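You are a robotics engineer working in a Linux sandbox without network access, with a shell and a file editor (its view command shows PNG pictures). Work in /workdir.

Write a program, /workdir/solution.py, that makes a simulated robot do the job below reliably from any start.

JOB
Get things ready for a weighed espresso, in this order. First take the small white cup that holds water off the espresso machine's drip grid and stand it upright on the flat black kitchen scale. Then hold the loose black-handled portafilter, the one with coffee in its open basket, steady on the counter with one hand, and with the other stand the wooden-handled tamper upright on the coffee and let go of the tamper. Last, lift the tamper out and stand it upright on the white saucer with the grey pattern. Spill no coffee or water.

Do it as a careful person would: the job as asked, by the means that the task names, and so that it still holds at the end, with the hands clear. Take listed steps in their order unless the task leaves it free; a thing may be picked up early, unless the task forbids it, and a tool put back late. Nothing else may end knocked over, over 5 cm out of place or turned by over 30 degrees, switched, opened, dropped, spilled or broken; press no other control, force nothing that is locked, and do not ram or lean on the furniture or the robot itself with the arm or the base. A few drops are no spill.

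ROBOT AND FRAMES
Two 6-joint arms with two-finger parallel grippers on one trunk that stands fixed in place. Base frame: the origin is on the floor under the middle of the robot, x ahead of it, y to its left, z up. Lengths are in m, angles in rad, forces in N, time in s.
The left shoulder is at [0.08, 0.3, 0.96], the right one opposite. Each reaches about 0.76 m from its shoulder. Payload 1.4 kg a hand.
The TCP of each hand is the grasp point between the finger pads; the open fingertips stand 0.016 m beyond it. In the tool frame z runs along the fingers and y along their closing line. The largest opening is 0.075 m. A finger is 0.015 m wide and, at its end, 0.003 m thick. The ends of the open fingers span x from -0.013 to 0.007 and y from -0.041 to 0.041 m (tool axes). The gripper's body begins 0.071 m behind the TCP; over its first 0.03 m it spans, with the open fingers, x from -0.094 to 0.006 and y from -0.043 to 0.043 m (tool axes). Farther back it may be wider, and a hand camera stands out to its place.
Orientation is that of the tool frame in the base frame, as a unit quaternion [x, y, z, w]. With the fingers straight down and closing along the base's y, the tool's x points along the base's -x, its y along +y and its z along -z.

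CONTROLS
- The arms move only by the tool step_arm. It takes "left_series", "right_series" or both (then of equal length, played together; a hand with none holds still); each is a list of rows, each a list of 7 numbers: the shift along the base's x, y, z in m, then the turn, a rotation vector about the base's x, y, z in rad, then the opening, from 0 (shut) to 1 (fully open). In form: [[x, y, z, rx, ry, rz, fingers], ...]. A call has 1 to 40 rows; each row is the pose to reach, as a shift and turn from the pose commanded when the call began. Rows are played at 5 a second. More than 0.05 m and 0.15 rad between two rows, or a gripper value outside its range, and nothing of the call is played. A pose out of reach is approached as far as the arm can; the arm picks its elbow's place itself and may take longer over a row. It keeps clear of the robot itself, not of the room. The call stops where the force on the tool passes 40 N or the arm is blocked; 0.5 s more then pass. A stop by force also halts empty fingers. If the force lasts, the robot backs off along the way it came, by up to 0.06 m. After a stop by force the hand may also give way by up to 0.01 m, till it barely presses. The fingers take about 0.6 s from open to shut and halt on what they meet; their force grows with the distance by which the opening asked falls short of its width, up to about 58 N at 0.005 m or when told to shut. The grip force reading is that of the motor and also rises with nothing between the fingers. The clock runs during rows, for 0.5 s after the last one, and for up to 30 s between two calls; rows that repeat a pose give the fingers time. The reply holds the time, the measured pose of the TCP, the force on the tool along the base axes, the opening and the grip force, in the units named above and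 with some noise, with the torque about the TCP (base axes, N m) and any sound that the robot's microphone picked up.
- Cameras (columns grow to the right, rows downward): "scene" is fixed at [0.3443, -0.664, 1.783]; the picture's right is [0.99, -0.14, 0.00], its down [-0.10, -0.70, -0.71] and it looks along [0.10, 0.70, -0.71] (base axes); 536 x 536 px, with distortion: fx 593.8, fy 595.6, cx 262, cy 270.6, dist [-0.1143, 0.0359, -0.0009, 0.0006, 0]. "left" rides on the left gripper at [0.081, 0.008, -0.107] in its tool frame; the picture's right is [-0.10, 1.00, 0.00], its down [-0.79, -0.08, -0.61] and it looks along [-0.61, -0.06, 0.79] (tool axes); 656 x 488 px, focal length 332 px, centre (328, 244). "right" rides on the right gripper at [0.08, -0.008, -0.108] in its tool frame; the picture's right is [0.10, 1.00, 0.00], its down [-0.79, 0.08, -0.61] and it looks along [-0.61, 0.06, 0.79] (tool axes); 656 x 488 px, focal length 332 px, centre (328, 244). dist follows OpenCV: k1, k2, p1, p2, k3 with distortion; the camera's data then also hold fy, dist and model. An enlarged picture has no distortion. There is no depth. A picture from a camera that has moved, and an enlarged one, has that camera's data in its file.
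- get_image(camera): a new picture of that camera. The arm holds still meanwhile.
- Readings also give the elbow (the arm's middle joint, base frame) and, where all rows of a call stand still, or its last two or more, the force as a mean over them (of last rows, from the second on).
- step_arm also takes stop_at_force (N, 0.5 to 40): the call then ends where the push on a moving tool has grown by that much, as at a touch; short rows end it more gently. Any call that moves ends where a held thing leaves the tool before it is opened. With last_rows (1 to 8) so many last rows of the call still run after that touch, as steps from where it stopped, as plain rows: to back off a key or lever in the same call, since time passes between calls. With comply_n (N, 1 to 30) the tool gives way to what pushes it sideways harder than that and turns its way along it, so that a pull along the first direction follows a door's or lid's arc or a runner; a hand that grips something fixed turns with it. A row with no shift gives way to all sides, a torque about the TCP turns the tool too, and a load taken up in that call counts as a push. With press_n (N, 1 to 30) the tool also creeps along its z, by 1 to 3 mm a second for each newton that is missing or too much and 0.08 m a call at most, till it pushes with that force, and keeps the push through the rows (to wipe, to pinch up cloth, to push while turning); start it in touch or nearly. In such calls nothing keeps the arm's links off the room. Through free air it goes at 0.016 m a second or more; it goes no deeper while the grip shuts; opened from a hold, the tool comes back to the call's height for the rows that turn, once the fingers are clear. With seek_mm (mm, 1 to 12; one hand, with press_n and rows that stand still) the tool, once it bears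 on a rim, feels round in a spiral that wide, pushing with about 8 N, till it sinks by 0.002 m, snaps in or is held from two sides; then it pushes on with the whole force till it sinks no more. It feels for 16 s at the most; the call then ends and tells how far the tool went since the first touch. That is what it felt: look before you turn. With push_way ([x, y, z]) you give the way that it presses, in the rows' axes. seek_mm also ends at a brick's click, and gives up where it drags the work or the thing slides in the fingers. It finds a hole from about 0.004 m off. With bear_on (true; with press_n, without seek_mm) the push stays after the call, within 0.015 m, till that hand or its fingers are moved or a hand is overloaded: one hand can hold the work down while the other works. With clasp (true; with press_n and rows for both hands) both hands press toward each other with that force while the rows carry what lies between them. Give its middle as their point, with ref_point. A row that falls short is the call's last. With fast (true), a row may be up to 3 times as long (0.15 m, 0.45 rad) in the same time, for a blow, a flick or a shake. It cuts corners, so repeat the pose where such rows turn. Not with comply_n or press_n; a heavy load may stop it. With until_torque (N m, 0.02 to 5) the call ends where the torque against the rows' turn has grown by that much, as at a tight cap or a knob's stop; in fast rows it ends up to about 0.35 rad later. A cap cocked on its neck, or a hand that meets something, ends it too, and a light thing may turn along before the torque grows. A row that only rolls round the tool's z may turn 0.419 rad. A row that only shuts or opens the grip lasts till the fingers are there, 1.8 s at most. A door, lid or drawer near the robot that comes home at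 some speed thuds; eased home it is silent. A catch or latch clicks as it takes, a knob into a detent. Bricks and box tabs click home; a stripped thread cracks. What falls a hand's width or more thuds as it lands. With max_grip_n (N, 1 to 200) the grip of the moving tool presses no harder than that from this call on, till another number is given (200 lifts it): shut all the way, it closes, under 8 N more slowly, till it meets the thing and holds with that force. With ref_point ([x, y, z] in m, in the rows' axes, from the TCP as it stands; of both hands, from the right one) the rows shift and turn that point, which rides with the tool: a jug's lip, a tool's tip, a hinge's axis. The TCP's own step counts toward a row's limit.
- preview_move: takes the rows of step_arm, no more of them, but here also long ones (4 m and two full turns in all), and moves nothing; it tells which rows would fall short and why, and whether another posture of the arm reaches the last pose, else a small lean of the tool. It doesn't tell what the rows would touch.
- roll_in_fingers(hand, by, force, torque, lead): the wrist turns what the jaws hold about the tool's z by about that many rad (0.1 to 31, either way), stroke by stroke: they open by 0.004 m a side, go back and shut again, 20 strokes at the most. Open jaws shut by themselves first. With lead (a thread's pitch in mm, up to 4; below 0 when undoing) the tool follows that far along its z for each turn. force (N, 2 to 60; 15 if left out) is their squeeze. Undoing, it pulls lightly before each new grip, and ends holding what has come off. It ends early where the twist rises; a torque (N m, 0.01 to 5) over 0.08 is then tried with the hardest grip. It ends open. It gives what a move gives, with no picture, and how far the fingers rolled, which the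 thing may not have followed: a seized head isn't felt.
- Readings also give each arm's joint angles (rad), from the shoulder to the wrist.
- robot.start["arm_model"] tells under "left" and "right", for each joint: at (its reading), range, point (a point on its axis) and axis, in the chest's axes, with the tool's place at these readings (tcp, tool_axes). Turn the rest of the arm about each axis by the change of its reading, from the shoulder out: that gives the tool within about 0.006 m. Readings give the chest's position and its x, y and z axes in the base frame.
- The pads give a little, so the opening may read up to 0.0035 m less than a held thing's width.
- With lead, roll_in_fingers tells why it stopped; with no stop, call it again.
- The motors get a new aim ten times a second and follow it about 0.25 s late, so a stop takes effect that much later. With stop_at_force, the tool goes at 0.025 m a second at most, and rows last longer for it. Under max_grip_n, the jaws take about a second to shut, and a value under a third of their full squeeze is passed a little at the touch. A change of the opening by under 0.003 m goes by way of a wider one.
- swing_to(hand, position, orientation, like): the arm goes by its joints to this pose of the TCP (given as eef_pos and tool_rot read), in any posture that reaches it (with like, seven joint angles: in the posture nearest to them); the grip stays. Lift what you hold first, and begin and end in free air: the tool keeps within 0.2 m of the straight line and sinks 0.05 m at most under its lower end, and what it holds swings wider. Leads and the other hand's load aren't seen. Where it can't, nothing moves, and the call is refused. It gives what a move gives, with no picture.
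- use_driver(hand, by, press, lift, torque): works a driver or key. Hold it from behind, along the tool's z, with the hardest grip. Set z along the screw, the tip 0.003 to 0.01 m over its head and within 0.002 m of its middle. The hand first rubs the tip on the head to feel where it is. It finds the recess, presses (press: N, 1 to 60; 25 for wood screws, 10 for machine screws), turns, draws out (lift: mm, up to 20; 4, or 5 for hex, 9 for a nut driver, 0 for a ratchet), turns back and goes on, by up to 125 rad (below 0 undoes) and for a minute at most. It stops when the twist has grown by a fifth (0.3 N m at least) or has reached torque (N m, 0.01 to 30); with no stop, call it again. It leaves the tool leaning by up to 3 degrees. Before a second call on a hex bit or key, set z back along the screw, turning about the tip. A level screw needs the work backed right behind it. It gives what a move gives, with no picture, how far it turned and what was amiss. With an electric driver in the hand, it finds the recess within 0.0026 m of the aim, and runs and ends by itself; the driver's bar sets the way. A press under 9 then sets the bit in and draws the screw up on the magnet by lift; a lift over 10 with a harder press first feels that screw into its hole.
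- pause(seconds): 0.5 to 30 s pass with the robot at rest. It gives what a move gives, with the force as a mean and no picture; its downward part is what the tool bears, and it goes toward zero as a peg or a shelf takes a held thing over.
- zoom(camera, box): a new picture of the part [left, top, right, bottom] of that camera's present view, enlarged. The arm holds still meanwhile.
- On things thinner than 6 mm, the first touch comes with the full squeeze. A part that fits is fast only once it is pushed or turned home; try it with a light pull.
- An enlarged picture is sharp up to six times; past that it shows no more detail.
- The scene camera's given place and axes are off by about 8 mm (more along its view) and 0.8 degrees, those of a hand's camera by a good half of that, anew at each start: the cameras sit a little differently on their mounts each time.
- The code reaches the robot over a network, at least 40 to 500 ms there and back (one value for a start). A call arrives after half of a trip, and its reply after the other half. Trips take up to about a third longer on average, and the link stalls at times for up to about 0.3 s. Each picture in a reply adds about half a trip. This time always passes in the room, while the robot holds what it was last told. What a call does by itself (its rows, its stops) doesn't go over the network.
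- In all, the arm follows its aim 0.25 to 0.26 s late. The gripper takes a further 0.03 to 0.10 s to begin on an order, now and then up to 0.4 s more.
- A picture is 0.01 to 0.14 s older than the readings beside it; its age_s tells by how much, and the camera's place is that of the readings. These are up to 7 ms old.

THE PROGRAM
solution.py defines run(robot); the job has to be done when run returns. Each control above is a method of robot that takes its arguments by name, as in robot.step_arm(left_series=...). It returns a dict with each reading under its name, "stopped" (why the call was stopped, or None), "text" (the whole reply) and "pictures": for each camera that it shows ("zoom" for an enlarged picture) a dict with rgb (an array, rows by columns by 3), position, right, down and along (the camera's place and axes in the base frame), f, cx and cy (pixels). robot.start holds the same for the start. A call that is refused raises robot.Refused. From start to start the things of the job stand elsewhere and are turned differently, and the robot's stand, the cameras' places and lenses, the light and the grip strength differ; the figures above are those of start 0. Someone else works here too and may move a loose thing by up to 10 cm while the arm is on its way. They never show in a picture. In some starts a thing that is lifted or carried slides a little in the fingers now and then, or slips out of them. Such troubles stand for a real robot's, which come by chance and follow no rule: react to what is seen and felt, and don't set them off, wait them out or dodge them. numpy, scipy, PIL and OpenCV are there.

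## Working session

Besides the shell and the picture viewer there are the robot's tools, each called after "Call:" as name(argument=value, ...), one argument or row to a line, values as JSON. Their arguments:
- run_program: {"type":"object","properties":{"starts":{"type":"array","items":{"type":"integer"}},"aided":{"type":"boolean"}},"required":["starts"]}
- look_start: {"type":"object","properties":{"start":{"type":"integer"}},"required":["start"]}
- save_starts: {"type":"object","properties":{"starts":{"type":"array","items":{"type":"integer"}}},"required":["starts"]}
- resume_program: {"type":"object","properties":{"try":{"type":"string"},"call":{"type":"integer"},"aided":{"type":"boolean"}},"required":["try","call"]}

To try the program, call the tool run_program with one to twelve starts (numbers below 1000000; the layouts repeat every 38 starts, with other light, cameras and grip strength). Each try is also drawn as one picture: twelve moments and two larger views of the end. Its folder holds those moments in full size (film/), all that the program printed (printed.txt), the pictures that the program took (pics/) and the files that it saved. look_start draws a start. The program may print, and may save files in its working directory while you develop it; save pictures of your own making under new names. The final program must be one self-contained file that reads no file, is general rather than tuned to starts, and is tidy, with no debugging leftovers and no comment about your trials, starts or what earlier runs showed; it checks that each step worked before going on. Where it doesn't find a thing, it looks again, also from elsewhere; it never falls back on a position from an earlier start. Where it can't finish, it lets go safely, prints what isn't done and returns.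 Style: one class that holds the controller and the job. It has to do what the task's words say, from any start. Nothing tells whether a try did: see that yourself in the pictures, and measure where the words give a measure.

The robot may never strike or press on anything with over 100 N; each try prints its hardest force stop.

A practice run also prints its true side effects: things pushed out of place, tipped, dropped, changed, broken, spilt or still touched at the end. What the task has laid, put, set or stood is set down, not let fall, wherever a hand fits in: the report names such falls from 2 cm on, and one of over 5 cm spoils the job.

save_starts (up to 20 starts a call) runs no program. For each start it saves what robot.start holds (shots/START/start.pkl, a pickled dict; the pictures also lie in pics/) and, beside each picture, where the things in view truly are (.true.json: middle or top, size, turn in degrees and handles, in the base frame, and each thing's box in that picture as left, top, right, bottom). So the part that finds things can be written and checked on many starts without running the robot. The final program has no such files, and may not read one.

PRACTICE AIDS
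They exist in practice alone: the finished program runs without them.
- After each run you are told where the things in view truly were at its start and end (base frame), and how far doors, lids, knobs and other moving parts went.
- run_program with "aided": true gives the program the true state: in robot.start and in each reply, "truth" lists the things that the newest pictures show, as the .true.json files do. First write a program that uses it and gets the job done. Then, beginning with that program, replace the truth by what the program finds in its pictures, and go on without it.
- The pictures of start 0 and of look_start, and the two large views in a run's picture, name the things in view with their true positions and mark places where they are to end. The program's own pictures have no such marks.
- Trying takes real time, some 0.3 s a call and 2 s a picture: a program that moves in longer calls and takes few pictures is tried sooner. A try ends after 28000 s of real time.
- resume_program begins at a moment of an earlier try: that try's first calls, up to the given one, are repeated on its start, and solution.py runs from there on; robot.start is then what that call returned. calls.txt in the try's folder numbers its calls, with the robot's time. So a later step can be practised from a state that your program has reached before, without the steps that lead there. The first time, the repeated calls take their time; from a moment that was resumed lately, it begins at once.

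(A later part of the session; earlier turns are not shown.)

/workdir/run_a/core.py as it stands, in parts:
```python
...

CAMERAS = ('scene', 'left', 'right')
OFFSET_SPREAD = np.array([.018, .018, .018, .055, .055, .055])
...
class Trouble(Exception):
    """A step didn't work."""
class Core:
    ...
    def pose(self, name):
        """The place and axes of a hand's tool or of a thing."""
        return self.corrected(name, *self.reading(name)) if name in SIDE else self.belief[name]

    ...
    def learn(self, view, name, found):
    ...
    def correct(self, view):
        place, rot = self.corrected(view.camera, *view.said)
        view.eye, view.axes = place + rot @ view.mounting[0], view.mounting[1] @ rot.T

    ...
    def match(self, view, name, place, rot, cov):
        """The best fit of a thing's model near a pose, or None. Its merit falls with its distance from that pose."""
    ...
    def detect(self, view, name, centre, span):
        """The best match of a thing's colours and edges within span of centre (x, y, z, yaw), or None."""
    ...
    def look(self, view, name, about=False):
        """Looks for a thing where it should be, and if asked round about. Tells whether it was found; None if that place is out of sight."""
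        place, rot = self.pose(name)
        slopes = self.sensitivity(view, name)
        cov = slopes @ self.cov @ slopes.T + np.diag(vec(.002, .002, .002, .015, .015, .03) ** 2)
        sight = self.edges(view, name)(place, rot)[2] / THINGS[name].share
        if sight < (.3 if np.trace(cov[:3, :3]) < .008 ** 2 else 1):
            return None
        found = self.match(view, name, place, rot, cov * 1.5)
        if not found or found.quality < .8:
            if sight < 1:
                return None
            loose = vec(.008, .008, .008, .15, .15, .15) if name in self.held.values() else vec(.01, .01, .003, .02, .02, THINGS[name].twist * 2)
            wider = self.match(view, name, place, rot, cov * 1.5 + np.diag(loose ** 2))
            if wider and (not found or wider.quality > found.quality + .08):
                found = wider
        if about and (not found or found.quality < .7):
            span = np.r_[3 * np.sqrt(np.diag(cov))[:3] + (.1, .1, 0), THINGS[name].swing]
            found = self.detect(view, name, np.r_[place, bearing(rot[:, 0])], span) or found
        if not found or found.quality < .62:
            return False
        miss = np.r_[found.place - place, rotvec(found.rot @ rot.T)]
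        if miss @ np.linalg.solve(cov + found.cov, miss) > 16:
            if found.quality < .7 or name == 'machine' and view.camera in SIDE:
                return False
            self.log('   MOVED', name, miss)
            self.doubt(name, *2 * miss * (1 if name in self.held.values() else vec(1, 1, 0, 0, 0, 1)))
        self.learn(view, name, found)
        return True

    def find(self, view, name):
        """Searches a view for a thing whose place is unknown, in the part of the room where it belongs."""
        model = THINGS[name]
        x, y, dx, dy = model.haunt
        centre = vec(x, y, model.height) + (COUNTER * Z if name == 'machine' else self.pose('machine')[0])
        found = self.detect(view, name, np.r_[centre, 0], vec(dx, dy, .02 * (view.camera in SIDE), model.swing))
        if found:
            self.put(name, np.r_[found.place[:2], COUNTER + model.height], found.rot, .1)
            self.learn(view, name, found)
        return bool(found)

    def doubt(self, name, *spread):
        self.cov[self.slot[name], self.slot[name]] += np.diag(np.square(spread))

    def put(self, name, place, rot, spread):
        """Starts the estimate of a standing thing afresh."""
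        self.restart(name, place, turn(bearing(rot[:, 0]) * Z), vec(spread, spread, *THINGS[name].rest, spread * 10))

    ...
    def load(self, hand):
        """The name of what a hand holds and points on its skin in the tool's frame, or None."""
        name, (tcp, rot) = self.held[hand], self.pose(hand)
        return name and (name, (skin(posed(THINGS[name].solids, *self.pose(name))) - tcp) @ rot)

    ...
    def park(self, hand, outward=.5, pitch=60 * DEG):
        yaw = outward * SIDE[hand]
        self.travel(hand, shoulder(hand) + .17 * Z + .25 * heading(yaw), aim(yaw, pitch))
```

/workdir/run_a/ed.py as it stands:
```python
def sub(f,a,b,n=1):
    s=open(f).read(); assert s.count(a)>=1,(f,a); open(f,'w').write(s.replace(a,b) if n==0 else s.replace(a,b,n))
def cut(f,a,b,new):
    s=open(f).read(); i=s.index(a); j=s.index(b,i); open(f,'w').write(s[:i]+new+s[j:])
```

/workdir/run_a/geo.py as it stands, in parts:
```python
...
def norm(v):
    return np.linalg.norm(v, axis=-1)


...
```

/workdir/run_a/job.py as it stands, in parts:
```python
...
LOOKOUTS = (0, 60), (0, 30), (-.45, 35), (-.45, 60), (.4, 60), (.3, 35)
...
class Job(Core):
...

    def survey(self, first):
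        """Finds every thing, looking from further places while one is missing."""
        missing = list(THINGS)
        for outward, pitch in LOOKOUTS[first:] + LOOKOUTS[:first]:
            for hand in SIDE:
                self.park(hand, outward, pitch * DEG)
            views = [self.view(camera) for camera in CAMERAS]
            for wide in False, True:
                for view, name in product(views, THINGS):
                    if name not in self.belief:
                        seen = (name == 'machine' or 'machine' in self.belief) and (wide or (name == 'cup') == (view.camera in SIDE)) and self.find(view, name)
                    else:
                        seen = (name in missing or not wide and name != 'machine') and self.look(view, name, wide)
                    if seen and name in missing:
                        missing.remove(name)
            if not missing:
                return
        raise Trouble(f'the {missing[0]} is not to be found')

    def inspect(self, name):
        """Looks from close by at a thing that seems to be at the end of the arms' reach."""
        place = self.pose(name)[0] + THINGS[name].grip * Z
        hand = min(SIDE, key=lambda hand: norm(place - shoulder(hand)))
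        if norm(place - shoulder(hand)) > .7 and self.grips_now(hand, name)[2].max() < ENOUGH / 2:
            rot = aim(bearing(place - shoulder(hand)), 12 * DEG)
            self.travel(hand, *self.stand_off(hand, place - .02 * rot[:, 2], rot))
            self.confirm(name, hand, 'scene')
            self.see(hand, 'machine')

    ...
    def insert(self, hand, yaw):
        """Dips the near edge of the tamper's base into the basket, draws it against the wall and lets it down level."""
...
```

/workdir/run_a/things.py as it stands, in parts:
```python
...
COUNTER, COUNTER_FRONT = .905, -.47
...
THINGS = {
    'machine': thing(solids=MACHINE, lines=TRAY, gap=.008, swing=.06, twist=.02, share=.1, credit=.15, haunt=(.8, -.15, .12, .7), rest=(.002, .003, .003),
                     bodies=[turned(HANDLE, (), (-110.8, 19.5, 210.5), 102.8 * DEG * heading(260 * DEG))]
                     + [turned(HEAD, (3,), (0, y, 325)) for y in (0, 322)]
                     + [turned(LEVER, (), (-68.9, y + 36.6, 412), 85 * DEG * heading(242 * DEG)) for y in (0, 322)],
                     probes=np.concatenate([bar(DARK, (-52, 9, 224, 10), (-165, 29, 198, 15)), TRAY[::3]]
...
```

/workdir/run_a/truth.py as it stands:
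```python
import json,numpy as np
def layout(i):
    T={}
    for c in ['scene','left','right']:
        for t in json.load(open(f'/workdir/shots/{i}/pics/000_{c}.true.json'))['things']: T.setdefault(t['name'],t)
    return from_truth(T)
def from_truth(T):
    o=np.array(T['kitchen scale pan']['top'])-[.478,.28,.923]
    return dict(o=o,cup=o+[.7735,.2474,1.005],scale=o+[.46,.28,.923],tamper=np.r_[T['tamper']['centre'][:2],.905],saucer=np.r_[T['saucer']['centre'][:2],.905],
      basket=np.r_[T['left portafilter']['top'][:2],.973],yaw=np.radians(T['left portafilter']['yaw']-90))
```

View /tmp/m.png

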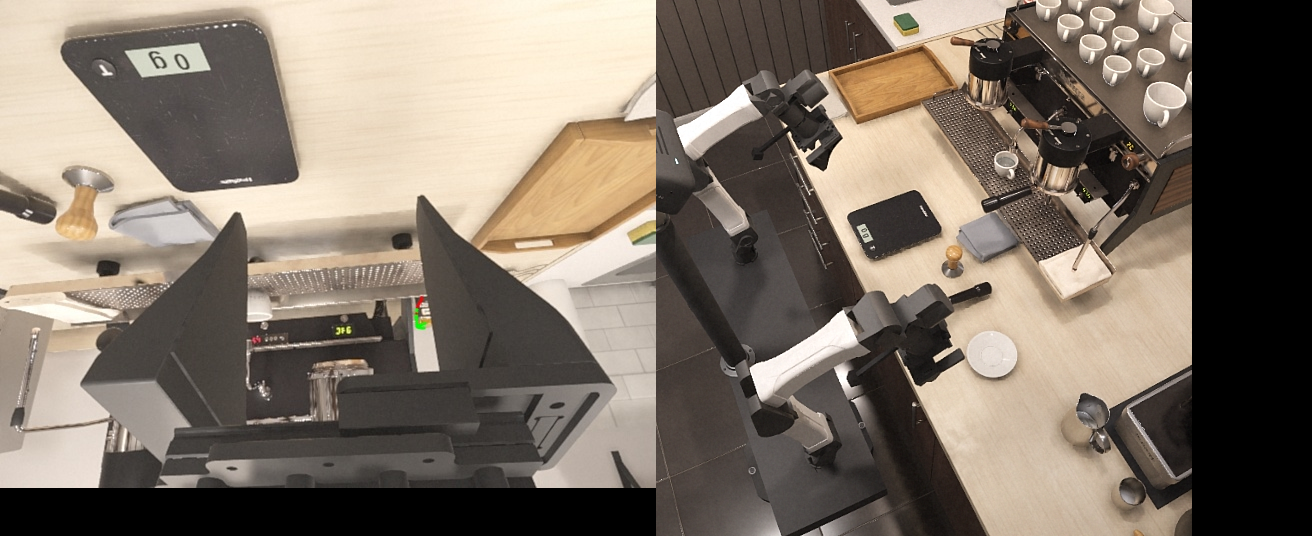

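```bash
cd /workdir/dev; export OMP_NUM_THREADS=1; cat /tmp/replay.py | head -30; head -8 ../runs/029_start120/calls.txt; python - <<'E'
from ed import *
cut('core.py','    def find(self','    def doubt(','''    def find(self, views, name):
        """Searches views for a thing, in the part of the room where it belongs, and takes the best match."""
        model, matches = THINGS[name], []
        x, y, dx, dy = model.haunt
        centre = vec(x, y, model.height) + (COUNTER * Z if name == 'machine' else self.pose('machine')[0])
        for view in views:
            self.correct(view)
            found = self.detect(view, name, np.r_[centre, 0], vec(dx, dy, .02 * (view.camera in SIDE), model.swing))
            self.log('find', name, view.camera, found and ('%.2f q%.2f v%.2f' % (found.merit, found.quality, found.share), found.place))
            if found and found.share > 1.2 * model.share and (view.camera not in SIDE or abs(found.place[2] - centre[2]) < .03):
                matches.append((found.merit, view, found))
                if found.merit > 1.1 and not ALL:
                    break
        if matches:
            _, view, found = max(matches, key=lambda match: match[0])
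            self.put(name, np.r_[found.place[:2], COUNTER + model.height], found.rot, .1)
            self.learn(view, name, found)
            for other in views:
                if other is not view and name != 'machine':
                    self.look(other, name)
        return bool(matches)

''')
sub('core.py',"CAMERAS = ","ALL = False\nCAMERAS = ")
sub('core.py','''None if that place is out of sight."""
''','''None if that place is out of sight."""
        self.correct(view)
''')
cut('job.py','    def survey(self','    def inspect(','''    def locate(self, views, name):
        """Looks for a thing where it should be, then round about, then wherever it may have stood at first."""
        if name in self.belief:
            if any([self.look(view, name) for view in views]) or any(self.look(view, name, True) for view in views):
                return True
            if abs(self.pose(name)[0][2] - COUNTER - THINGS[name].height) > .012:
                return False
        return (name == 'machine' or 'machine' in self.belief) and self.find(views, name)

    def survey(self, first):
        """Finds every thing, looking from further places while one is missing."""
        missing = [name for name in THINGS if name != 'machine' or name not in self.belief]
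        for outward, pitch in LOOKOUTS[first:] + LOOKOUTS[:first]:
            for hand in SIDE:
                self.park(hand, outward, pitch * DEG)
            views = [self.view(camera) for camera in CAMERAS]
            missing = [name for name in THINGS if (name != 'machine' or name in missing) and not self.locate(views, name) and name in missing]
            if not missing:
                return
        raise Trouble(f'the {missing[0]} is not to be found')

''')
E
cat > /tmp/sv.py <<'E'
# replays the first survey of recorded runs
import sys,glob,json,re; sys.path.insert(0,'/workdir/dev')
import core; core.ALL=len(sys.argv)>2 and sys.argv[1]=='all'
from debug import *
from job import *
from truth import layout
from PIL import Image
def pic(d,stem):
    p=json.load(open(f'{d}/pics/{stem}.json')); p['rgb']=np.array(Image.open(f'{d}/pics/{stem}.png').convert('RGB')); return p
for d in sys.argv[2:]:
    n=int(d.split('start')[1]); M=pickle.load(open(d+'/moves.pkl','rb')); stems=sorted(os.path.basename(f)[:-4] for f in glob.glob(d+'/pics/*.png'))
    first=[s for s in stems if not s.startswith('000')][:3]; k=int(first[0][:3])-2
    class R:
        start={**M[0][1],'pictures':{c:pic(d,'000_'+c) for c in CAMERAS}}
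        def get_image(s,camera): return {'pictures':{camera:pic(d,[x for x in first if x.endswith(camera)][0])}}
    class J(Job):
        def log(s,*a):
            if a[0]=='find' and (a[1]=='cup' or not a[3]) or 'MOVED' in a[0]: print('   ',*a)
    b=J(R()); t=time.time()
    for i in range(1,k+1): b.read.update(M[i][1])
    for h in SIDE: b.doubt(h,.002,.002,.003,.006,.006,.006)
    views=[b.view(c) for c in CAMERAS]; ok=[b.locate(views,x) for x in THINGS]; W=layout(n%38)
    T=dict(machine=W['o']+(.783,.07,.905),scale=W['scale']-.018*Z,saucer=W['saucer'],tamper=W['tamper'],portafilter=W['basket'],cup=W['cup'])
    print(n,'%.0fs'%(time.time()-t),*['%s %s'%(x[:3],'%.0f'%(norm(b.pose(x)[0]-T[x])*1e3) if o else 'NO') for x,o in zip(THINGS,ok)],flush=True)
E
cd /workdir/runs; (python /tmp/sv.py all 025_* 028_* > /tmp/a0.txt 2>&1) & python /tmp/sv.py all 029_* > /tmp/a1.txt 2>&1; wait; cat /tmp/a0.txt /tmp/a1.txt | grep -v 'find [^c].*None' | sed 's/array//; s/  */ /g' | cut -c1-110
```

```text
import sys,glob,json; sys.path.insert(0,'/workdir/dev')
from debug import *
from job import Job
from PIL import Image
run=sys.argv[1]; D='/workdir/runs/'+run
def pic(f):
    d=json.load(open(f[:-4]+'.json')); d['rgb']=np.array(Image.open(f).convert('RGB')); return d
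class R:
    Refused=ValueError
    def __init__(s):
        s.m=pickle.load(open(D+'/moves.pkl','rb')); s.start=dict(s.m.pop(0)[1],pictures={c:pic(f'{D}/pics/000_{c}.png') for c in CAMERAS})
        s.p=[f for f in sorted(glob.glob(D+'/pics/*.png')) if '/000_' not in f]
    def step_arm(s,**a):
        b,r=s.m.pop(0); assert a.keys()==b.keys(),(a.keys(),b.keys()); return r
    def get_image(s,camera):
        f=s.p.pop(0); assert camera in f; return dict(pictures={camera:pic(f)})
os.makedirs('/tmp/rp',exist_ok=True); os.chdir('/tmp/rp'); os.system('rm -f ck.pkl')
b=debugged(Job)(R()); b.work()
1 4.0 s step_arm
2 7.6 s step_arm
3 7.7 s get_image
4 7.9 s get_image
5 8.1 s get_image
6 16.2 s get_image
7 16.4 s get_image
8 16.7 s get_image
 find cup scene ('1.12 q0.79 v1.00', ([0.7752, 0.2425, 1.0104]))
 find cup left ('1.12 q0.79 v1.00', ([0.7688, 0.2444, 1.0097]))
 find cup right ('1.00 q0.72 v0.96', ([0.769 , 0.2337, 1.0092]))
38 25s mac 7 sca 3 sau 2 tam 3 por 3 cup 4
 find cup scene ('1.07 q0.89 v0.95', ([0.7726, 0.3432, 1.0085]))
 find cup left None
 find cup right ('0.89 q0.71 v0.54', ([0.7788, 0.3499, 1.0054]))
40 24s mac 9 sca 5 sau 9 tam 5 por 5 cup 6
 find cup scene ('1.29 q0.95 v0.49', ([0.7761, 0.2428, 1.0111]))
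 find cup left ('1.11 q0.79 v1.00', ([0.7695, 0.2485, 1.01 ]))
 find cup right ('1.06 q0.74 v0.94', ([0.7663, 0.23 , 1.0095]))
76 21s mac 3 sca 1 sau 3 tam 2 por 3 cup 1
 find cup scene ('1.14 q0.82 v0.64', ([ 0.7784, -0.0526, 1.0112]))
 find cup left None
 find cup right None
77 23s mac 5 sca 9 sau 7 tam 9 por 8 cup 9
 find cup scene None
 find cup left ('1.00 q0.85 v0.79', ([0.7579, 0.1603, 0.9971]))
 find cup right ('1.02 q0.71 v0.81', ([0.7004, 0.09 , 1.0251]))
81 23s mac 10 sca 10 sau 13 tam 12 por 17 cup 76
 find cup scene None
 find cup left None
 find cup right ('1.04 q0.75 v0.60', ([0.8403, 0.4213, 0.9887]))
83 33s mac 1 sca 2 sau 4 tam 3 por 3 cup 3
 find cup scene ('1.30 q0.95 v0.51', ([ 0.7809, -0.3567, 1.0059]))
 find cup left ('0.82 q0.76 v1.00', ([ 0.6889, -0.161 , 1.0201]))
 find cup right ('1.11 q0.82 v1.00', ([ 0.7686, -0.3474, 1.0102]))
 MOVED cup [ 0.0161 0.0007 0.0325 -0.0607 -0.1515 -0.1697]
93 25s mac 4 sca 5 sau 5 tam 2 por 3 cup 2
 find cup scene None
 find cup left None
 find cup right None
96 32s mac 5 sca 2 sau 5 tam 2 por 4 cup NO
 find cup scene None
 find cup left ('0.98 q0.73 v0.95', ([0.7645, 0.153 , 1.0108]))
 find cup right ('1.03 q0.78 v0.87', ([0.7961, 0.168 , 0.9962]))
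118 24s mac 2 sca 3 sau 4 tam 3 por 4 cup 5
 find cup scene ('1.13 q0.81 v0.98', ([0.7717, 0.1433, 1.0106]))
 find cup left None
 find cup right ('0.95 q0.71 v0.67', ([0.858 , 0.2189, 0.9834]))
120 17s mac 8 sca 4 sau 3 tam 3 por 2 cup 2
 find cup scene None
 find cup left ('1.07 q0.79 v0.40', ([ 0.8343, -0.1064, 0.9876]))
 find cup right None
126 23s mac 5 sca 1 sau 3 tam 1 por 3 cup NO
 find cup scene None
 find cup left ('1.07 q0.75 v1.00', ([0.7692, 0.259 , 1.0092]))
 find cup right ('1.02 q0.72 v0.79', ([0.773 , 0.245 , 1.0154]))
130 23s mac 1 sca 4 sau 6 tam 6 por 8 cup 7
 find cup scene ('1.14 q0.82 v1.00', ([0.7779, 0.2452, 1.0081]))
 find cup left ('1.05 q0.73 v1.00', ([0.7706, 0.2489, 1.0089]))
 find cup right ('1.01 q0.76 v0.92', ([0.771 , 0.2404, 1.0057]))
132 26s mac 6 sca 5 sau 3 tam 4 por 3 cup 3
 find cup scene ('1.17 q0.93 v0.36', ([0.7789, 0.362 , 1.004 ]))
 find cup left None
 find cup right None
133 36s mac 6 sca 6 sau 7 tam 5 por 6 cup NO
 find cup scene ('0.75 q0.78 v1.00', ([ 0.7617, -0.0267, 1.0295]))
 find cup left ('0.87 q0.76 v0.88', ([0.763 , 0.2197, 0.9966]))
 find cup right None
143 32s mac 16 sca 4 sau 1 tam 2 por 1 cup 277
 find cup scene None
 find cup left ('1.06 q0.75 v1.00', ([0.8118, 0.2014, 1.0089]))
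 find cup right None
147 31s mac 7 sca 2 sau 0 tam 1 por 1 cup 3
 find cup scene ('1.09 q0.91 v0.35', ([ 0.7746, -0.1615, 1.0103]))
 find cup left ('1.01 q0.78 v0.41', ([ 0.8697, -0.1758, 0.9723]))
 find cup right ('1.07 q0.75 v1.00', ([ 0.7703, -0.1573, 1.008 ]))
150 31s mac 7 sca 2 sau 2 tam 1 por 1 cup 1
```

```bash
cd /workdir; wc -l dev/*.py; cat dev/core.py
```

```text
   455 dev/core.py
    84 dev/debug.py
     4 dev/ed.py
   160 dev/geo.py
   584 dev/job.py
    31 dev/kin.py
    56 dev/lib.py
     8 dev/main_aided.py
    46 dev/mock.py
    17 dev/offline.py
    14 dev/ortho.py
    11 dev/rec.py
   227 dev/see.py
    58 dev/things.py
    10 dev/truth.py
   121 dev/vis.py
  1886 total
from things import *
from functools import partial
from itertools import combinations, product
from scipy.sparse.csgraph import dijkstra

ALL = False
CAMERAS = ('scene', 'left', 'right')
OFFSET_SPREAD = np.array([.018, .018, .018, .055, .055, .055])
FINGER = np.array([(6.5, 23.2, -52.7), (6.5, 21.7, -48), (6.5, 15.7, -33.6), (6.5, 11.5, -23.6), (6.5, 7.7, -14.9),
                   (6.5, 5.6, -5.2), (6.5, 4, 5), (6.5, 2, 14.8), (3, 0, 14.7), (-4.4, 0, 13.3), (-8.9, 0, 8.7),
                   (-16, 0, .9), (-25.3, 0, -13.1), (-33.5, 0, -26.1)]) / 1000


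def between(a, b, t):
    """The poses at the fractions t of the straight way from pose a to pose b."""
    t = np.asarray(t)[:, None]
    return a[0] + (b[0] - a[0]) * t, turn(rotvec(b[1] @ np.swapaxes(a[1], -1, -2)) * t) @ a[1]


def stride(a, b):
    """The length of the way between two poses, a radian counting as 0.2 m."""
    return np.maximum(norm(b[0] - a[0]), .2 * np.arccos(np.clip(((a[1] * b[1]).sum((-1, -2)) - 1) / 2, -1, 1)))


def among(poses, which):
    return poses[0][which], poses[1][which]


def posed(solids, place, rot):
    return [(place + rot @ centre, rot @ axes, half, radius) for centre, axes, half, radius in solids]


def skin(solids):
    """Points spread over the mantles of rods."""
    ring = heading(np.arange(8) * np.pi / 4)
    return np.concatenate([centre + (ring * radius + z * Z) @ axes.T for centre, axes, half, radius in solids
                           for z in np.linspace(-half[2], half[2], 2 + int(half[2] / .025))])


def droops(load):
    """Whether the load is the portafilter, held so far from its basket that this needs the counter under it."""
    return bool(load) and load[0] == 'portafilter' and norm(load[1][:8].mean(0)) > .076


class Trouble(Exception):
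    """A step didn't work."""


class Core:
    def __init__(self, robot):
        self.robot, self.read = robot, dict(robot.start)
        self.rng = np.random.default_rng(0)
        self.opening = dict.fromkeys(SIDE, 1.)
        self.lag = {hand: np.zeros(6) for hand in SIDE}
        self.held, self.weight = dict.fromkeys(SIDE), dict.fromkeys(SIDE, 0)
        self.slot = {name: slice(6 * i, 6 * i + 6) for i, name in enumerate([*CAMERAS, *THINGS, 'left joints', 'right joints'])}
        self.belief, self.cov = {}, np.zeros((6 * len(self.slot),) * 2)
        self.offsets, self.mount = {hand: np.zeros(6) for hand in SIDE}, {}
        self.restart('scene', np.zeros(3), np.eye(3), vec(.009, .009, .009, .014, .014, .014))
        for hand in SIDE:
            self.restart(hand, np.zeros(3), np.eye(3), vec(.005, .005, .005, .01, .01, .01))
            spread = np.zeros((len(self.cov), 6))
            spread[self.slot[hand + ' joints']] = np.diag(OFFSET_SPREAD)
            spread[self.slot[hand]][:3] = -jacobian(hand, inverse(hand, *self.reading(hand))[0])[:3] * OFFSET_SPREAD
            self.cov += spread @ spread.T
            view, (tcp, rot) = make_view(robot.start['pictures'][hand]), self.reading(hand)
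            self.mount[hand] = SimpleNamespace(eye=(view.eye - tcp) @ rot, axes=view.axes @ rot, shift=np.zeros(3), quality=0)
            self.view(hand, robot.start['pictures'][hand])

    # What is known, in one Kalman filter: each thing's pose, each camera's error and the offsets of the joints' readings.

    def restart(self, name, place, rot, spread):
        at = self.slot[name]
        self.belief[name], self.cov[at], self.cov[:, at] = (place, rot), 0, 0
        self.cov[at, at] = np.diag(spread ** 2)

    def reading(self, hand):
        return np.array(self.read[hand + '_eef_pos']), Rotation.from_quat(self.read[hand + '_tool_rot']).as_matrix()

    def width(self, hand):
        return self.read[hand + '_gripper_width']

    def corrected(self, camera, place, rot):
        """Where a hand's tool or the scene camera truly is when it is said to be at a pose."""
        shift, error = self.belief[camera]
        if camera in SIDE:
            places, rots, _ = forward(camera, inverse(camera, place, rot)[0] + np.outer((0, 1), self.offsets[camera]))
            place, rot = place + places[1] - places[0], rots[1]
        return place + shift, error @ rot

    def pose(self, name):
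        """The place and axes of a hand's tool or of a thing."""
        return self.corrected(name, *self.reading(name)) if name in SIDE else self.belief[name]

    def attached(self, camera, said, point):
        """How the pose of something at a point depends on the state, if it is fixed to a tool or camera said to be at a pose."""
        slopes, lever = np.zeros((6, len(self.cov))), np.eye(6)
        lever[:3, 3:] = -np.cross(np.eye(3), point - said[0])
        slopes[:, self.slot[camera]] = lever
        if camera in SIDE:
            slopes[:, self.slot[camera + ' joints']] = lever @ jacobian(camera, inverse(camera, *said)[0] + self.offsets[camera])
        return slopes

    def sensitivity(self, view, name):
        """How the pose at which a view shows a thing depends on the state."""
        return np.eye(len(self.cov))[self.slot[name]] - self.attached(view.camera, view.said, self.pose(name)[0])

    def learn(self, view, name, found):
        place, rot = self.pose(name)
        ray = found.place - view.eye
        noise = found.cov + np.diag(vec(.0003, .0003, .0003, .02, .02, .02) ** 2)
        noise[:3, :3] += np.outer(ray, ray) * .008 ** 2 + np.eye(3) * (ray @ ray) * .003 ** 2
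        slopes = self.sensitivity(view, name)
        gain = self.cov @ slopes.T @ np.linalg.inv(slopes @ self.cov @ slopes.T + noise)
        steps = gain @ np.r_[found.place - place, rotvec(found.rot @ rot.T)]
        for key, (place, rot) in self.belief.items():
            step = steps[self.slot[key]]
            self.belief[key] = place + step[:3], turn(step[3:]) @ rot
        self.offsets = {hand: self.offsets[hand] + steps[self.slot[hand + ' joints']] for hand in SIDE}
        self.cov -= gain @ slopes @ self.cov
        self.cov = (self.cov + self.cov.T) / 2
        self.correct(view)

    # Seeing

    def view(self, camera, picture=None):
        view = make_view(picture or self.robot.get_image(camera=camera)['pictures'][camera])
        view.camera, view.said, view.mounting = camera, (view.eye, np.eye(3)), (np.zeros(3), view.axes)
        if camera in SIDE:
            mount, eye, rot = self.mount[camera], view.eye, view.axes.T @ self.mount[camera].axes
            view.eye, view.axes = mount.eye + mount.shift, mount.axes
            if mount.quality < .8 and self.opening[camera] == 1:
                self.calibrate(view)
            finger = np.r_[FINGER, [(-.05, 0, -.06), (.0065, .026, -.072)]] + Y * self.width(camera) / 2
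            palm = np.array([(.007, .07, -.062), (.007, -.07, -.062), (-.03, -.07, -.1), (-.03, .07, -.1)])
            for part in finger, finger * (1, -1, 1), palm:
                cv2.fillPoly(view.free, [np.rint(project(view, part)).astype(np.int32)], 0)
            view.free = cv2.erode(view.free, np.ones((9, 9)))
            view.said, view.mounting = (eye - rot @ mount.eye, rot), (view.eye, view.axes)
        self.correct(view)
        return view

    def correct(self, view):
        place, rot = self.corrected(view.camera, *view.said)
        view.eye, view.axes = place + rot @ view.mounting[0], view.mounting[1] @ rot.T

    def calibrate(self, view):
        """Finds how a hand's camera sits on its mount, from the outline of the open fingers."""
        mount = self.mount[view.camera]
        line = FINGER + Y * self.width(view.camera) / 2
        points = (line[:-1, None] + np.diff(line, axis=0)[:, None] * np.arange(.125, 1, .25)[:, None]).reshape(-1, 3)
        outs = unit(np.cross(points - mount.eye, np.repeat(np.diff(line, axis=0), 4, 0)))
        points, outs = np.r_[points, points * (1, -1, 1)], np.r_[outs, outs * (1, -1, 1)]
        view.eye, fixed = mount.eye, vec(.005, .005, .005, 1e-5, 1e-5, 1e-5)
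        for step in align(view, points, outs, np.zeros(3), np.diag(fixed ** 2), self.rng):
            found = fit(view, lambda place, rot: (points + place, outs, 1), step[:3], np.eye(3), fixed)
            if found.quality > mount.quality:
                mount.shift, mount.quality = -found.place, found.quality
        view.eye = mount.eye + mount.shift

    def hidden(self, view, points, name):
        """Which points of a thing the arms or other things hide."""
        way = view.eye - points
        length, way = norm(way), unit(way)
        rays = points[:, None] + way[:, None] * np.minimum(np.geomspace(.006, .6, 32), length[:, None] - .02)[..., None]
        hidden = np.any([(distance(solid, rays) < 0).any(1) for solid in [self.counter(), *self.solids([name], False)]], 0)
        for hand in set(SIDE) - {view.camera}:
            centres, radii = self.body(hand)
            along = np.clip(((centres - points[:, None]) * way[:, None]).sum(-1), 0, length[:, None])
            hidden |= (norm(points[:, None] + way[:, None] * along[..., None] - centres) < radii).any(1)
        return hidden

    def edges(self, view, name):
        def edges(place, rot):
            points, outs = outline(THINGS[name], (view.eye - place) @ rot, max(.4 * THINGS[name].gap, 2 * norm(view.eye - place) / view.focus[0]))
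            points, outs = place + points @ rot.T, outs @ rot.T
            seen = (sample(view.free, project(view, points)) > .99) & ~self.hidden(view, points, name)
            return points[seen], outs[seen], seen.mean()
        return edges

    def match(self, view, name, place, rot, cov):
        """The best fit of a thing's model near a pose, or None. Its merit falls with its distance from that pose."""
        edges, matches = self.edges(view, name), []
        points, outs, share = edges(place, rot)
        for step in align(view, points, outs, place, cov, self.rng) if len(points) > 15 else []:
            found = fit(view, edges, place + step[:3], turn(step[3:]) @ rot, 2 * np.sqrt(np.diag(cov)))
            if found and found.share > .6 * share:
                step = np.r_[found.place - place, rotvec(found.rot @ rot.T)]
                found.quality += THINGS[name].credit
                found.merit = found.quality - .008 * step @ np.linalg.solve(cov + found.cov, step)
                matches.append(found)
        best = max(matches, key=lambda found: found.merit, default=None)
        self.note(view, name, matches, best)
        return best

    def detect(self, view, name, centre, span):
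        """The best match of a thing's colours and edges within span of centre (x, y, z, yaw), or None."""
        model, best = THINGS[name], None
        gap = model.gap * np.clip(norm(centre[:3] - view.eye) / .4, .6, 1)
        slopes = self.attached(view.camera, view.said, view.eye)[3:5]
        tilt = np.sqrt(np.diag(slopes @ self.cov @ slopes.T).max()) + .01
        for place, score in search(view, model.probes, centre, span, gap, self.rng):
            ray = place[:3] - view.eye
            cov = np.diag(vec(.005, .005, .005, tilt, tilt, model.twist) ** 2)
            cov[:3, :3] += np.outer(ray, ray) * min(.05, norm(span[:3]) / norm(ray) / 2) ** 2 * (view.camera in SIDE)
            found = score > .2 and self.match(view, name, place[:3], turn(place[3] * Z), cov)
            if found and found.quality > .7 + .08 * (name == 'cup' and view.camera == 'scene') and score > .25 * found.share > .08:
                found.merit += .4 * score
                best = max(best or found, found, key=lambda found: found.merit)
                if found.merit > 1.1:
                    break
        return best

    def note(self, *a):
        pass

    def look(self, view, name, about=False):
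        """Looks for a thing where it should be, and if asked round about. Tells whether it was found; None if that place is out of sight."""
        self.correct(view)
        place, rot = self.pose(name)
        slopes = self.sensitivity(view, name)
        cov = slopes @ self.cov @ slopes.T + np.diag(vec(.002, .002, .002, .015, .015, .03) ** 2)
        sight = self.edges(view, name)(place, rot)[2] / THINGS[name].share
        if sight < (.3 if np.trace(cov[:3, :3]) < .008 ** 2 else 1):
            return None
        found = self.match(view, name, place, rot, cov * 1.5)
        if not found or found.quality < .8:
            if sight < 1:
                return None
            loose = vec(.008, .008, .008, .15, .15, .15) if name in self.held.values() else vec(.01, .01, .003, .02, .02, THINGS[name].twist * 2)
            wider = self.match(view, name, place, rot, cov * 1.5 + np.diag(loose ** 2))
            if wider and (not found or wider.quality > found.quality + .08):
                found = wider
        if about and (not found or found.quality < .7):
            span = np.r_[3 * np.sqrt(np.diag(cov))[:3] + (.1, .1, 0), THINGS[name].swing]
            found = self.detect(view, name, np.r_[place, bearing(rot[:, 0])], span) or found
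        if not found or found.quality < .62:
            return False
        miss = np.r_[found.place - place, rotvec(found.rot @ rot.T)]
        if miss @ np.linalg.solve(cov + found.cov, miss) > 16:
            if found.quality < .7 or name == 'machine' and view.camera in SIDE:
                return False
            self.log('   MOVED', name, miss)
            self.doubt(name, *2 * miss * (1 if name in self.held.values() else vec(1, 1, 0, 0, 0, 1)))
        self.learn(view, name, found)
        return True

    def find(self, views, name):
        """Searches views for a thing, in the part of the room where it belongs, and takes the best match."""
        model, matches = THINGS[name], []
        x, y, dx, dy = model.haunt
        centre = vec(x, y, model.height) + (COUNTER * Z if name == 'machine' else self.pose('machine')[0])
        for view in views:
            self.correct(view)
            found = self.detect(view, name, np.r_[centre, 0], vec(dx, dy, .02 * (view.camera in SIDE), model.swing))
            self.log('find', name, view.camera, found and ('%.2f q%.2f v%.2f' % (found.merit, found.quality, found.share), found.place))
            if found and found.share > 1.2 * model.share and (view.camera not in SIDE or abs(found.place[2] - centre[2]) < .03):
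                matches.append((found.merit, view, found))
                if found.merit > 1.1 and not ALL:
                    break
        if matches:
            _, view, found = max(matches, key=lambda match: match[0])
            self.put(name, np.r_[found.place[:2], COUNTER + model.height], found.rot, .1)
            self.learn(view, name, found)
            for other in views:
                if other is not view and name != 'machine':
                    self.look(other, name)
        return bool(matches)

    def doubt(self, name, *spread):
        self.cov[self.slot[name], self.slot[name]] += np.diag(np.square(spread))

    def put(self, name, place, rot, spread):
        """Starts the estimate of a standing thing afresh."""
        self.restart(name, place, turn(bearing(rot[:, 0]) * Z), vec(spread, spread, *THINGS[name].rest, spread * 10))

    # Reach and room

    def joints(self, hand, place, rot):
        """The joint readings that bring the tool to a pose, and the reach to spare."""
        shift, error = self.belief[hand]
        return inverse(hand, place - shift, error.T @ rot, self.offsets[hand])

    def body(self, hand):
        return balls(hand, inverse(hand, *self.pose(hand))[0], self.width(hand))

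    def spheres(self, hand):
        return [(centre, None, None, radius + .011) for centre, radius in zip(*self.body(hand))]

    def solids(self, skip=(), room=True):
        solids = [solid for name in THINGS if name in self.belief and name not in skip
                  for solid in posed(THINGS[name].solids, *self.pose(name))]
        if room:
            solids += [block((-.15, -.42, .8), (.13, .42, .91)), rod((-.1, 0, .9), (-.1, 0, 2), .03)]
            solids += posed(ROOM, *self.pose('machine')) if 'machine' in self.belief else []
        return solids

    def load(self, hand):
        """The name of what a hand holds and points on its skin in the tool's frame, or None."""
        name, (tcp, rot) = self.held[hand], self.pose(hand)
        return name and (name, (skin(posed(THINGS[name].solids, *self.pose(name))) - tcp) @ rot)

    def clearance(self, hand, places, rots, load=None, skip=(), more=(), width=None, alone=False):
        """The least gap that the arm and its load keep at each pose; the end of the arm's reach counts as a wall."""
        spare = self.joints(hand, places, rots)[1]
        reached = spare > -.012
        places, rots = places[reached], rots[reached]
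        centres, radii = balls(hand, inverse(hand, places, rots)[0], self.width(hand) if width is None else width)
        low = np.where(np.arange(len(radii)) < FINGERS, .012, 0)
        if load:
            name, points = load
            centres = np.concatenate([centres, places[:, None] + points @ np.swapaxes(rots, 1, 2)], 1)
            radii, low, skip = np.r_[radii, np.zeros(len(points))], np.r_[low, np.full(len(points), .014)], [*skip, name]
        gaps = np.minimum(spare[reached], (distance(self.counter(), centres) - radii + low).min(1, initial=1))
        if droops(load):
            gaps = np.minimum(gaps, centres[:, -len(points):, 0].min(1) - self.front() + .025)
        solids = self.solids(skip) + list(more) + ([] if alone else self.spheres(OTHER[hand]))
        box = centres.min((0, 1), initial=9), centres.max((0, 1), initial=-9)
        for solid in solids:
            size = solid[3] + (0 if solid[2] is None else norm(solid[2]))
            if norm(solid[0] - np.clip(solid[0], *box)) < size + .1:
                gaps = np.minimum(gaps, (distance(solid, centres) - radii).min(1))
        spare[reached] = gaps
        return spare

    def front(self):
        return self.pose('machine')[0][0] + COUNTER_FRONT if 'machine' in self.belief else .25

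    def counter(self):
        return block((self.front(), -3, .3), (2, 3, COUNTER))

    def route(self, hand, start, goal, load, **options):
        """A chain of poses that leads clear of everything from start to goal, or None.

        A net of poses grows from both ends till it holds a way that is short, roomy and, with a load, low."""
        nodes, costs = tuple(map(np.array, zip(start, goal))), np.full((2, 2), np.inf)
        clearance = partial(self.clearance, hand, load=load, **options)
        ends, rise = clearance(*nodes), 0 if droops(load) else .6 if load else 1

        def link(a, b):
            lengths = stride(among(nodes, a), among(nodes, b))
            counts = (lengths / .012).astype(int) + 2
            edge, firsts = np.repeat(np.arange(len(a)), counts), np.cumsum(counts) - counts
            poses = between(among(nodes, a[edge]), among(nodes, b[edge]), (np.arange(len(edge)) - firsts[edge] + .5) / counts[edge])
            gaps = clearance(*poses)
            due = np.minimum(ends[0] + .1 * stride(start, poses), ends[1] + .1 * stride(goal, poses)).clip(max=.015)
            toll = 1 + 6 * np.clip(1 - gaps / .035, 0, 1) ** 2 + (np.maximum(due - gaps, 0) / .001) ** 2
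            toll += 12 * np.maximum(poses[0][:, 2] - min(start[0][2], goal[0][2]), 0) * bool(load)
            toll[gaps < np.minimum(due, .009) - .004] = np.inf
            costs[a, b] = costs[b, a] = lengths * np.add.reduceat(toll, firsts) / counts + .02

        if ends[1] < -.006:
            return None
        link(np.array([0]), np.array([1]))
        for rounds in range(16):
            total = dijkstra(costs, indices=(0, 1))
            if total[0, 1] < (1.5 + .7 * rounds) * stride(start, goal) + .05:
                break
            places, rots = between(start, goal, self.rng.uniform(0, 1, 80))
            wide = self.rng.uniform(.2, 1.4, (80, 1))
            places += self.rng.normal((-.03, 0, .05), (.1, .08, .07), (80, 3)) * wide * (1, 1, rise)
            rots = turn(Z * self.rng.normal(0, .5, (80, 1)) * wide) @ turn(rots[..., 1] * self.rng.normal(0, .4, (80, 1)) * wide * (not load)) @ rots
            apart = stride(among((places, rots), np.s_[:, None]), nodes) + np.isinf(total[np.arange(80) % 2])
            fresh = between(among(nodes, apart.argmin(1)), (places, rots), np.minimum(self.rng.uniform(.03, .12, 80) / apart.min(1), 1))
            fresh = among(fresh, clearance(*fresh) > min(.008, *ends))
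            apart = stride(among(fresh, np.s_[:, None]), nodes)
            near = np.concatenate([np.argsort(apart + np.isinf(side))[:, :2] for side in total], 1)
            pairs = np.unique([(len(costs) + a, b) for a, row in enumerate(near) for b in row if apart[a, b] < .25], axis=0)
            nodes, costs = tuple(map(np.concatenate, zip(nodes, fresh))), np.pad(costs, (0, len(near)), constant_values=np.inf)
            if len(pairs):
                link(*pairs.T)
        for shortened in False, True:
            total, before = dijkstra(costs, indices=1, return_predecessors=True)
            if np.isinf(total[0]):
                return None
            chain = [0]
            while chain[-1] != 1:
                chain.append(before[chain[-1]])
            if shortened or len(chain) == 2:
                return [among(nodes, i) for i in chain]
            link(*np.array(list(combinations(chain, 2))).T)

    # Moving

    def send(self, hand, rows, **options):
        """One call of step_arm; what the hand carries goes along, and both grow less certain."""
        joints, said, (tcp, rot) = np.array(self.read[hand + '_joint angles']), self.reading(hand), self.pose(hand)
        reply = self.robot.step_arm(**{hand + '_series': np.asarray(rows, float).tolist()}, **options)
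        self.read.update(reply)
        if reply['stopped']:
            self.lag[hand], self.weight[hand] = np.zeros(6), 0
        at, drift = self.slot[hand], vec(.002, .002, .003, .006, .006, .006) ** 2
        travel = min(2, abs(self.read[hand + '_joint angles'] - joints).sum())
        noise = np.zeros((len(self.cov), 6))
        noise[at] = np.diag(drift * travel) ** .5
        if self.held[hand]:
            load, (place, axes) = self.slot[self.held[hand]], self.pose(self.held[hand])
            change = self.pose(hand)[1] @ rot.T
            self.belief[self.held[hand]] = self.pose(hand)[0] + change @ (place - tcp), change @ axes
            slopes, after = np.eye(len(self.cov)), self.attached(hand, self.reading(hand), self.pose(self.held[hand])[0])
            slopes[load] = np.kron(np.eye(2), change) @ (slopes[load] - self.attached(hand, said, place)) + after
            self.cov, noise[load] = slopes @ self.cov @ slopes.T, after @ noise
            self.doubt(self.held[hand], .001, .001, .001, .015, .015, .015)
        self.cov += noise @ noise.T
        return reply['stopped']

    def follow(self, hand, chain, pace, bear=True):
        """Plays a chain of poses, each joint led by its play and by its sag under the load that the hand is to bear."""
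        marks = np.cumsum([0] + [stride(a, b) + 1e-9 for a, b in zip(chain, chain[1:])])
        count = int(marks[-1] / pace * 1.25) + 1
        speed = np.minimum(np.minimum(np.arange(count) + 1, count - np.arange(count)), max(1, min(4, count / 5)))
        ways = np.cumsum(speed) / speed.sum() * marks[-1]
        legs = np.clip(np.searchsorted(marks, ways) - 1, 0, len(chain) - 2)
        poses = [between(chain[i], chain[i + 1], [(way - marks[i]) / (marks[i + 1] - marks[i])]) for i, way in zip(legs, ways)]
        q = inverse(hand, *self.reading(hand))[0]
        targets = eased(np.r_[[q], self.joints(hand, *map(np.concatenate, zip(*poses)))[0]])
        weight = THINGS[self.held[hand]].weight if self.held[hand] and bear else 0
        for part in np.array_split(targets, len(targets) // 34 + 1):
            tcp, rot, _ = forward(hand, q + self.lag[hand] + sag(hand, q, self.weight[hand]))
            rows = []
            for target in [*part] + [part[-1]] * (1 + int(abs(weight - self.weight[hand]) / .9)):
                going = abs(target - q) > .0008
                self.lag[hand], q = np.where(going, np.sign(target - q) * PLAY, self.lag[hand]), np.where(going, target, q)
                self.weight[hand] += np.clip(weight - self.weight[hand], -.9, .9)
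                place, axes, _ = forward(hand, q + self.lag[hand] + sag(hand, q, self.weight[hand]))
                rows.append([*(place - tcp), *rotvec(axes @ rot.T), self.opening[hand]])
            if self.send(hand, rows):
                raise Trouble(f'the {hand} arm was {self.read["stopped"]}')

    def move(self, hand, place, rot=None, pace=.008, within=.003):
        """Goes straight to a pose and takes up what the soft joints leave."""
        goal = place, self.pose(hand)[1] if rot is None else rot
        for tries in range(4):
            tcp, rot = self.pose(hand)
            if stride((place + (tcp - place) * (1, 1, .6), rot), goal) < within * (1 + tries / 3):
                break
            self.follow(hand, [(tcp, rot), goal], pace)

    def way(self, hand, goal):
        chain = self.route(hand, self.pose(hand), goal, self.load(hand))
        if not chain:
            raise Trouble(f'the {hand} arm finds no clear way')
        return chain

    def travel(self, hand, place, rot):
        if stride(self.pose(hand), (place, rot)) > .015:
            self.follow(hand, self.way(hand, (place, rot)), .022)

    def fingers(self, hand, width, force=200):
        self.opening[hand] = width / OPENING
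        self.send(hand, [[0] * 6 + [self.opening[hand]]] * (6 if force < 200 else 2), max_grip_n=force)

    def park(self, hand, outward=.5, pitch=60 * DEG):
        yaw = outward * SIDE[hand]
        self.travel(hand, shoulder(hand) + .17 * Z + .25 * heading(yaw), aim(yaw, pitch))
```

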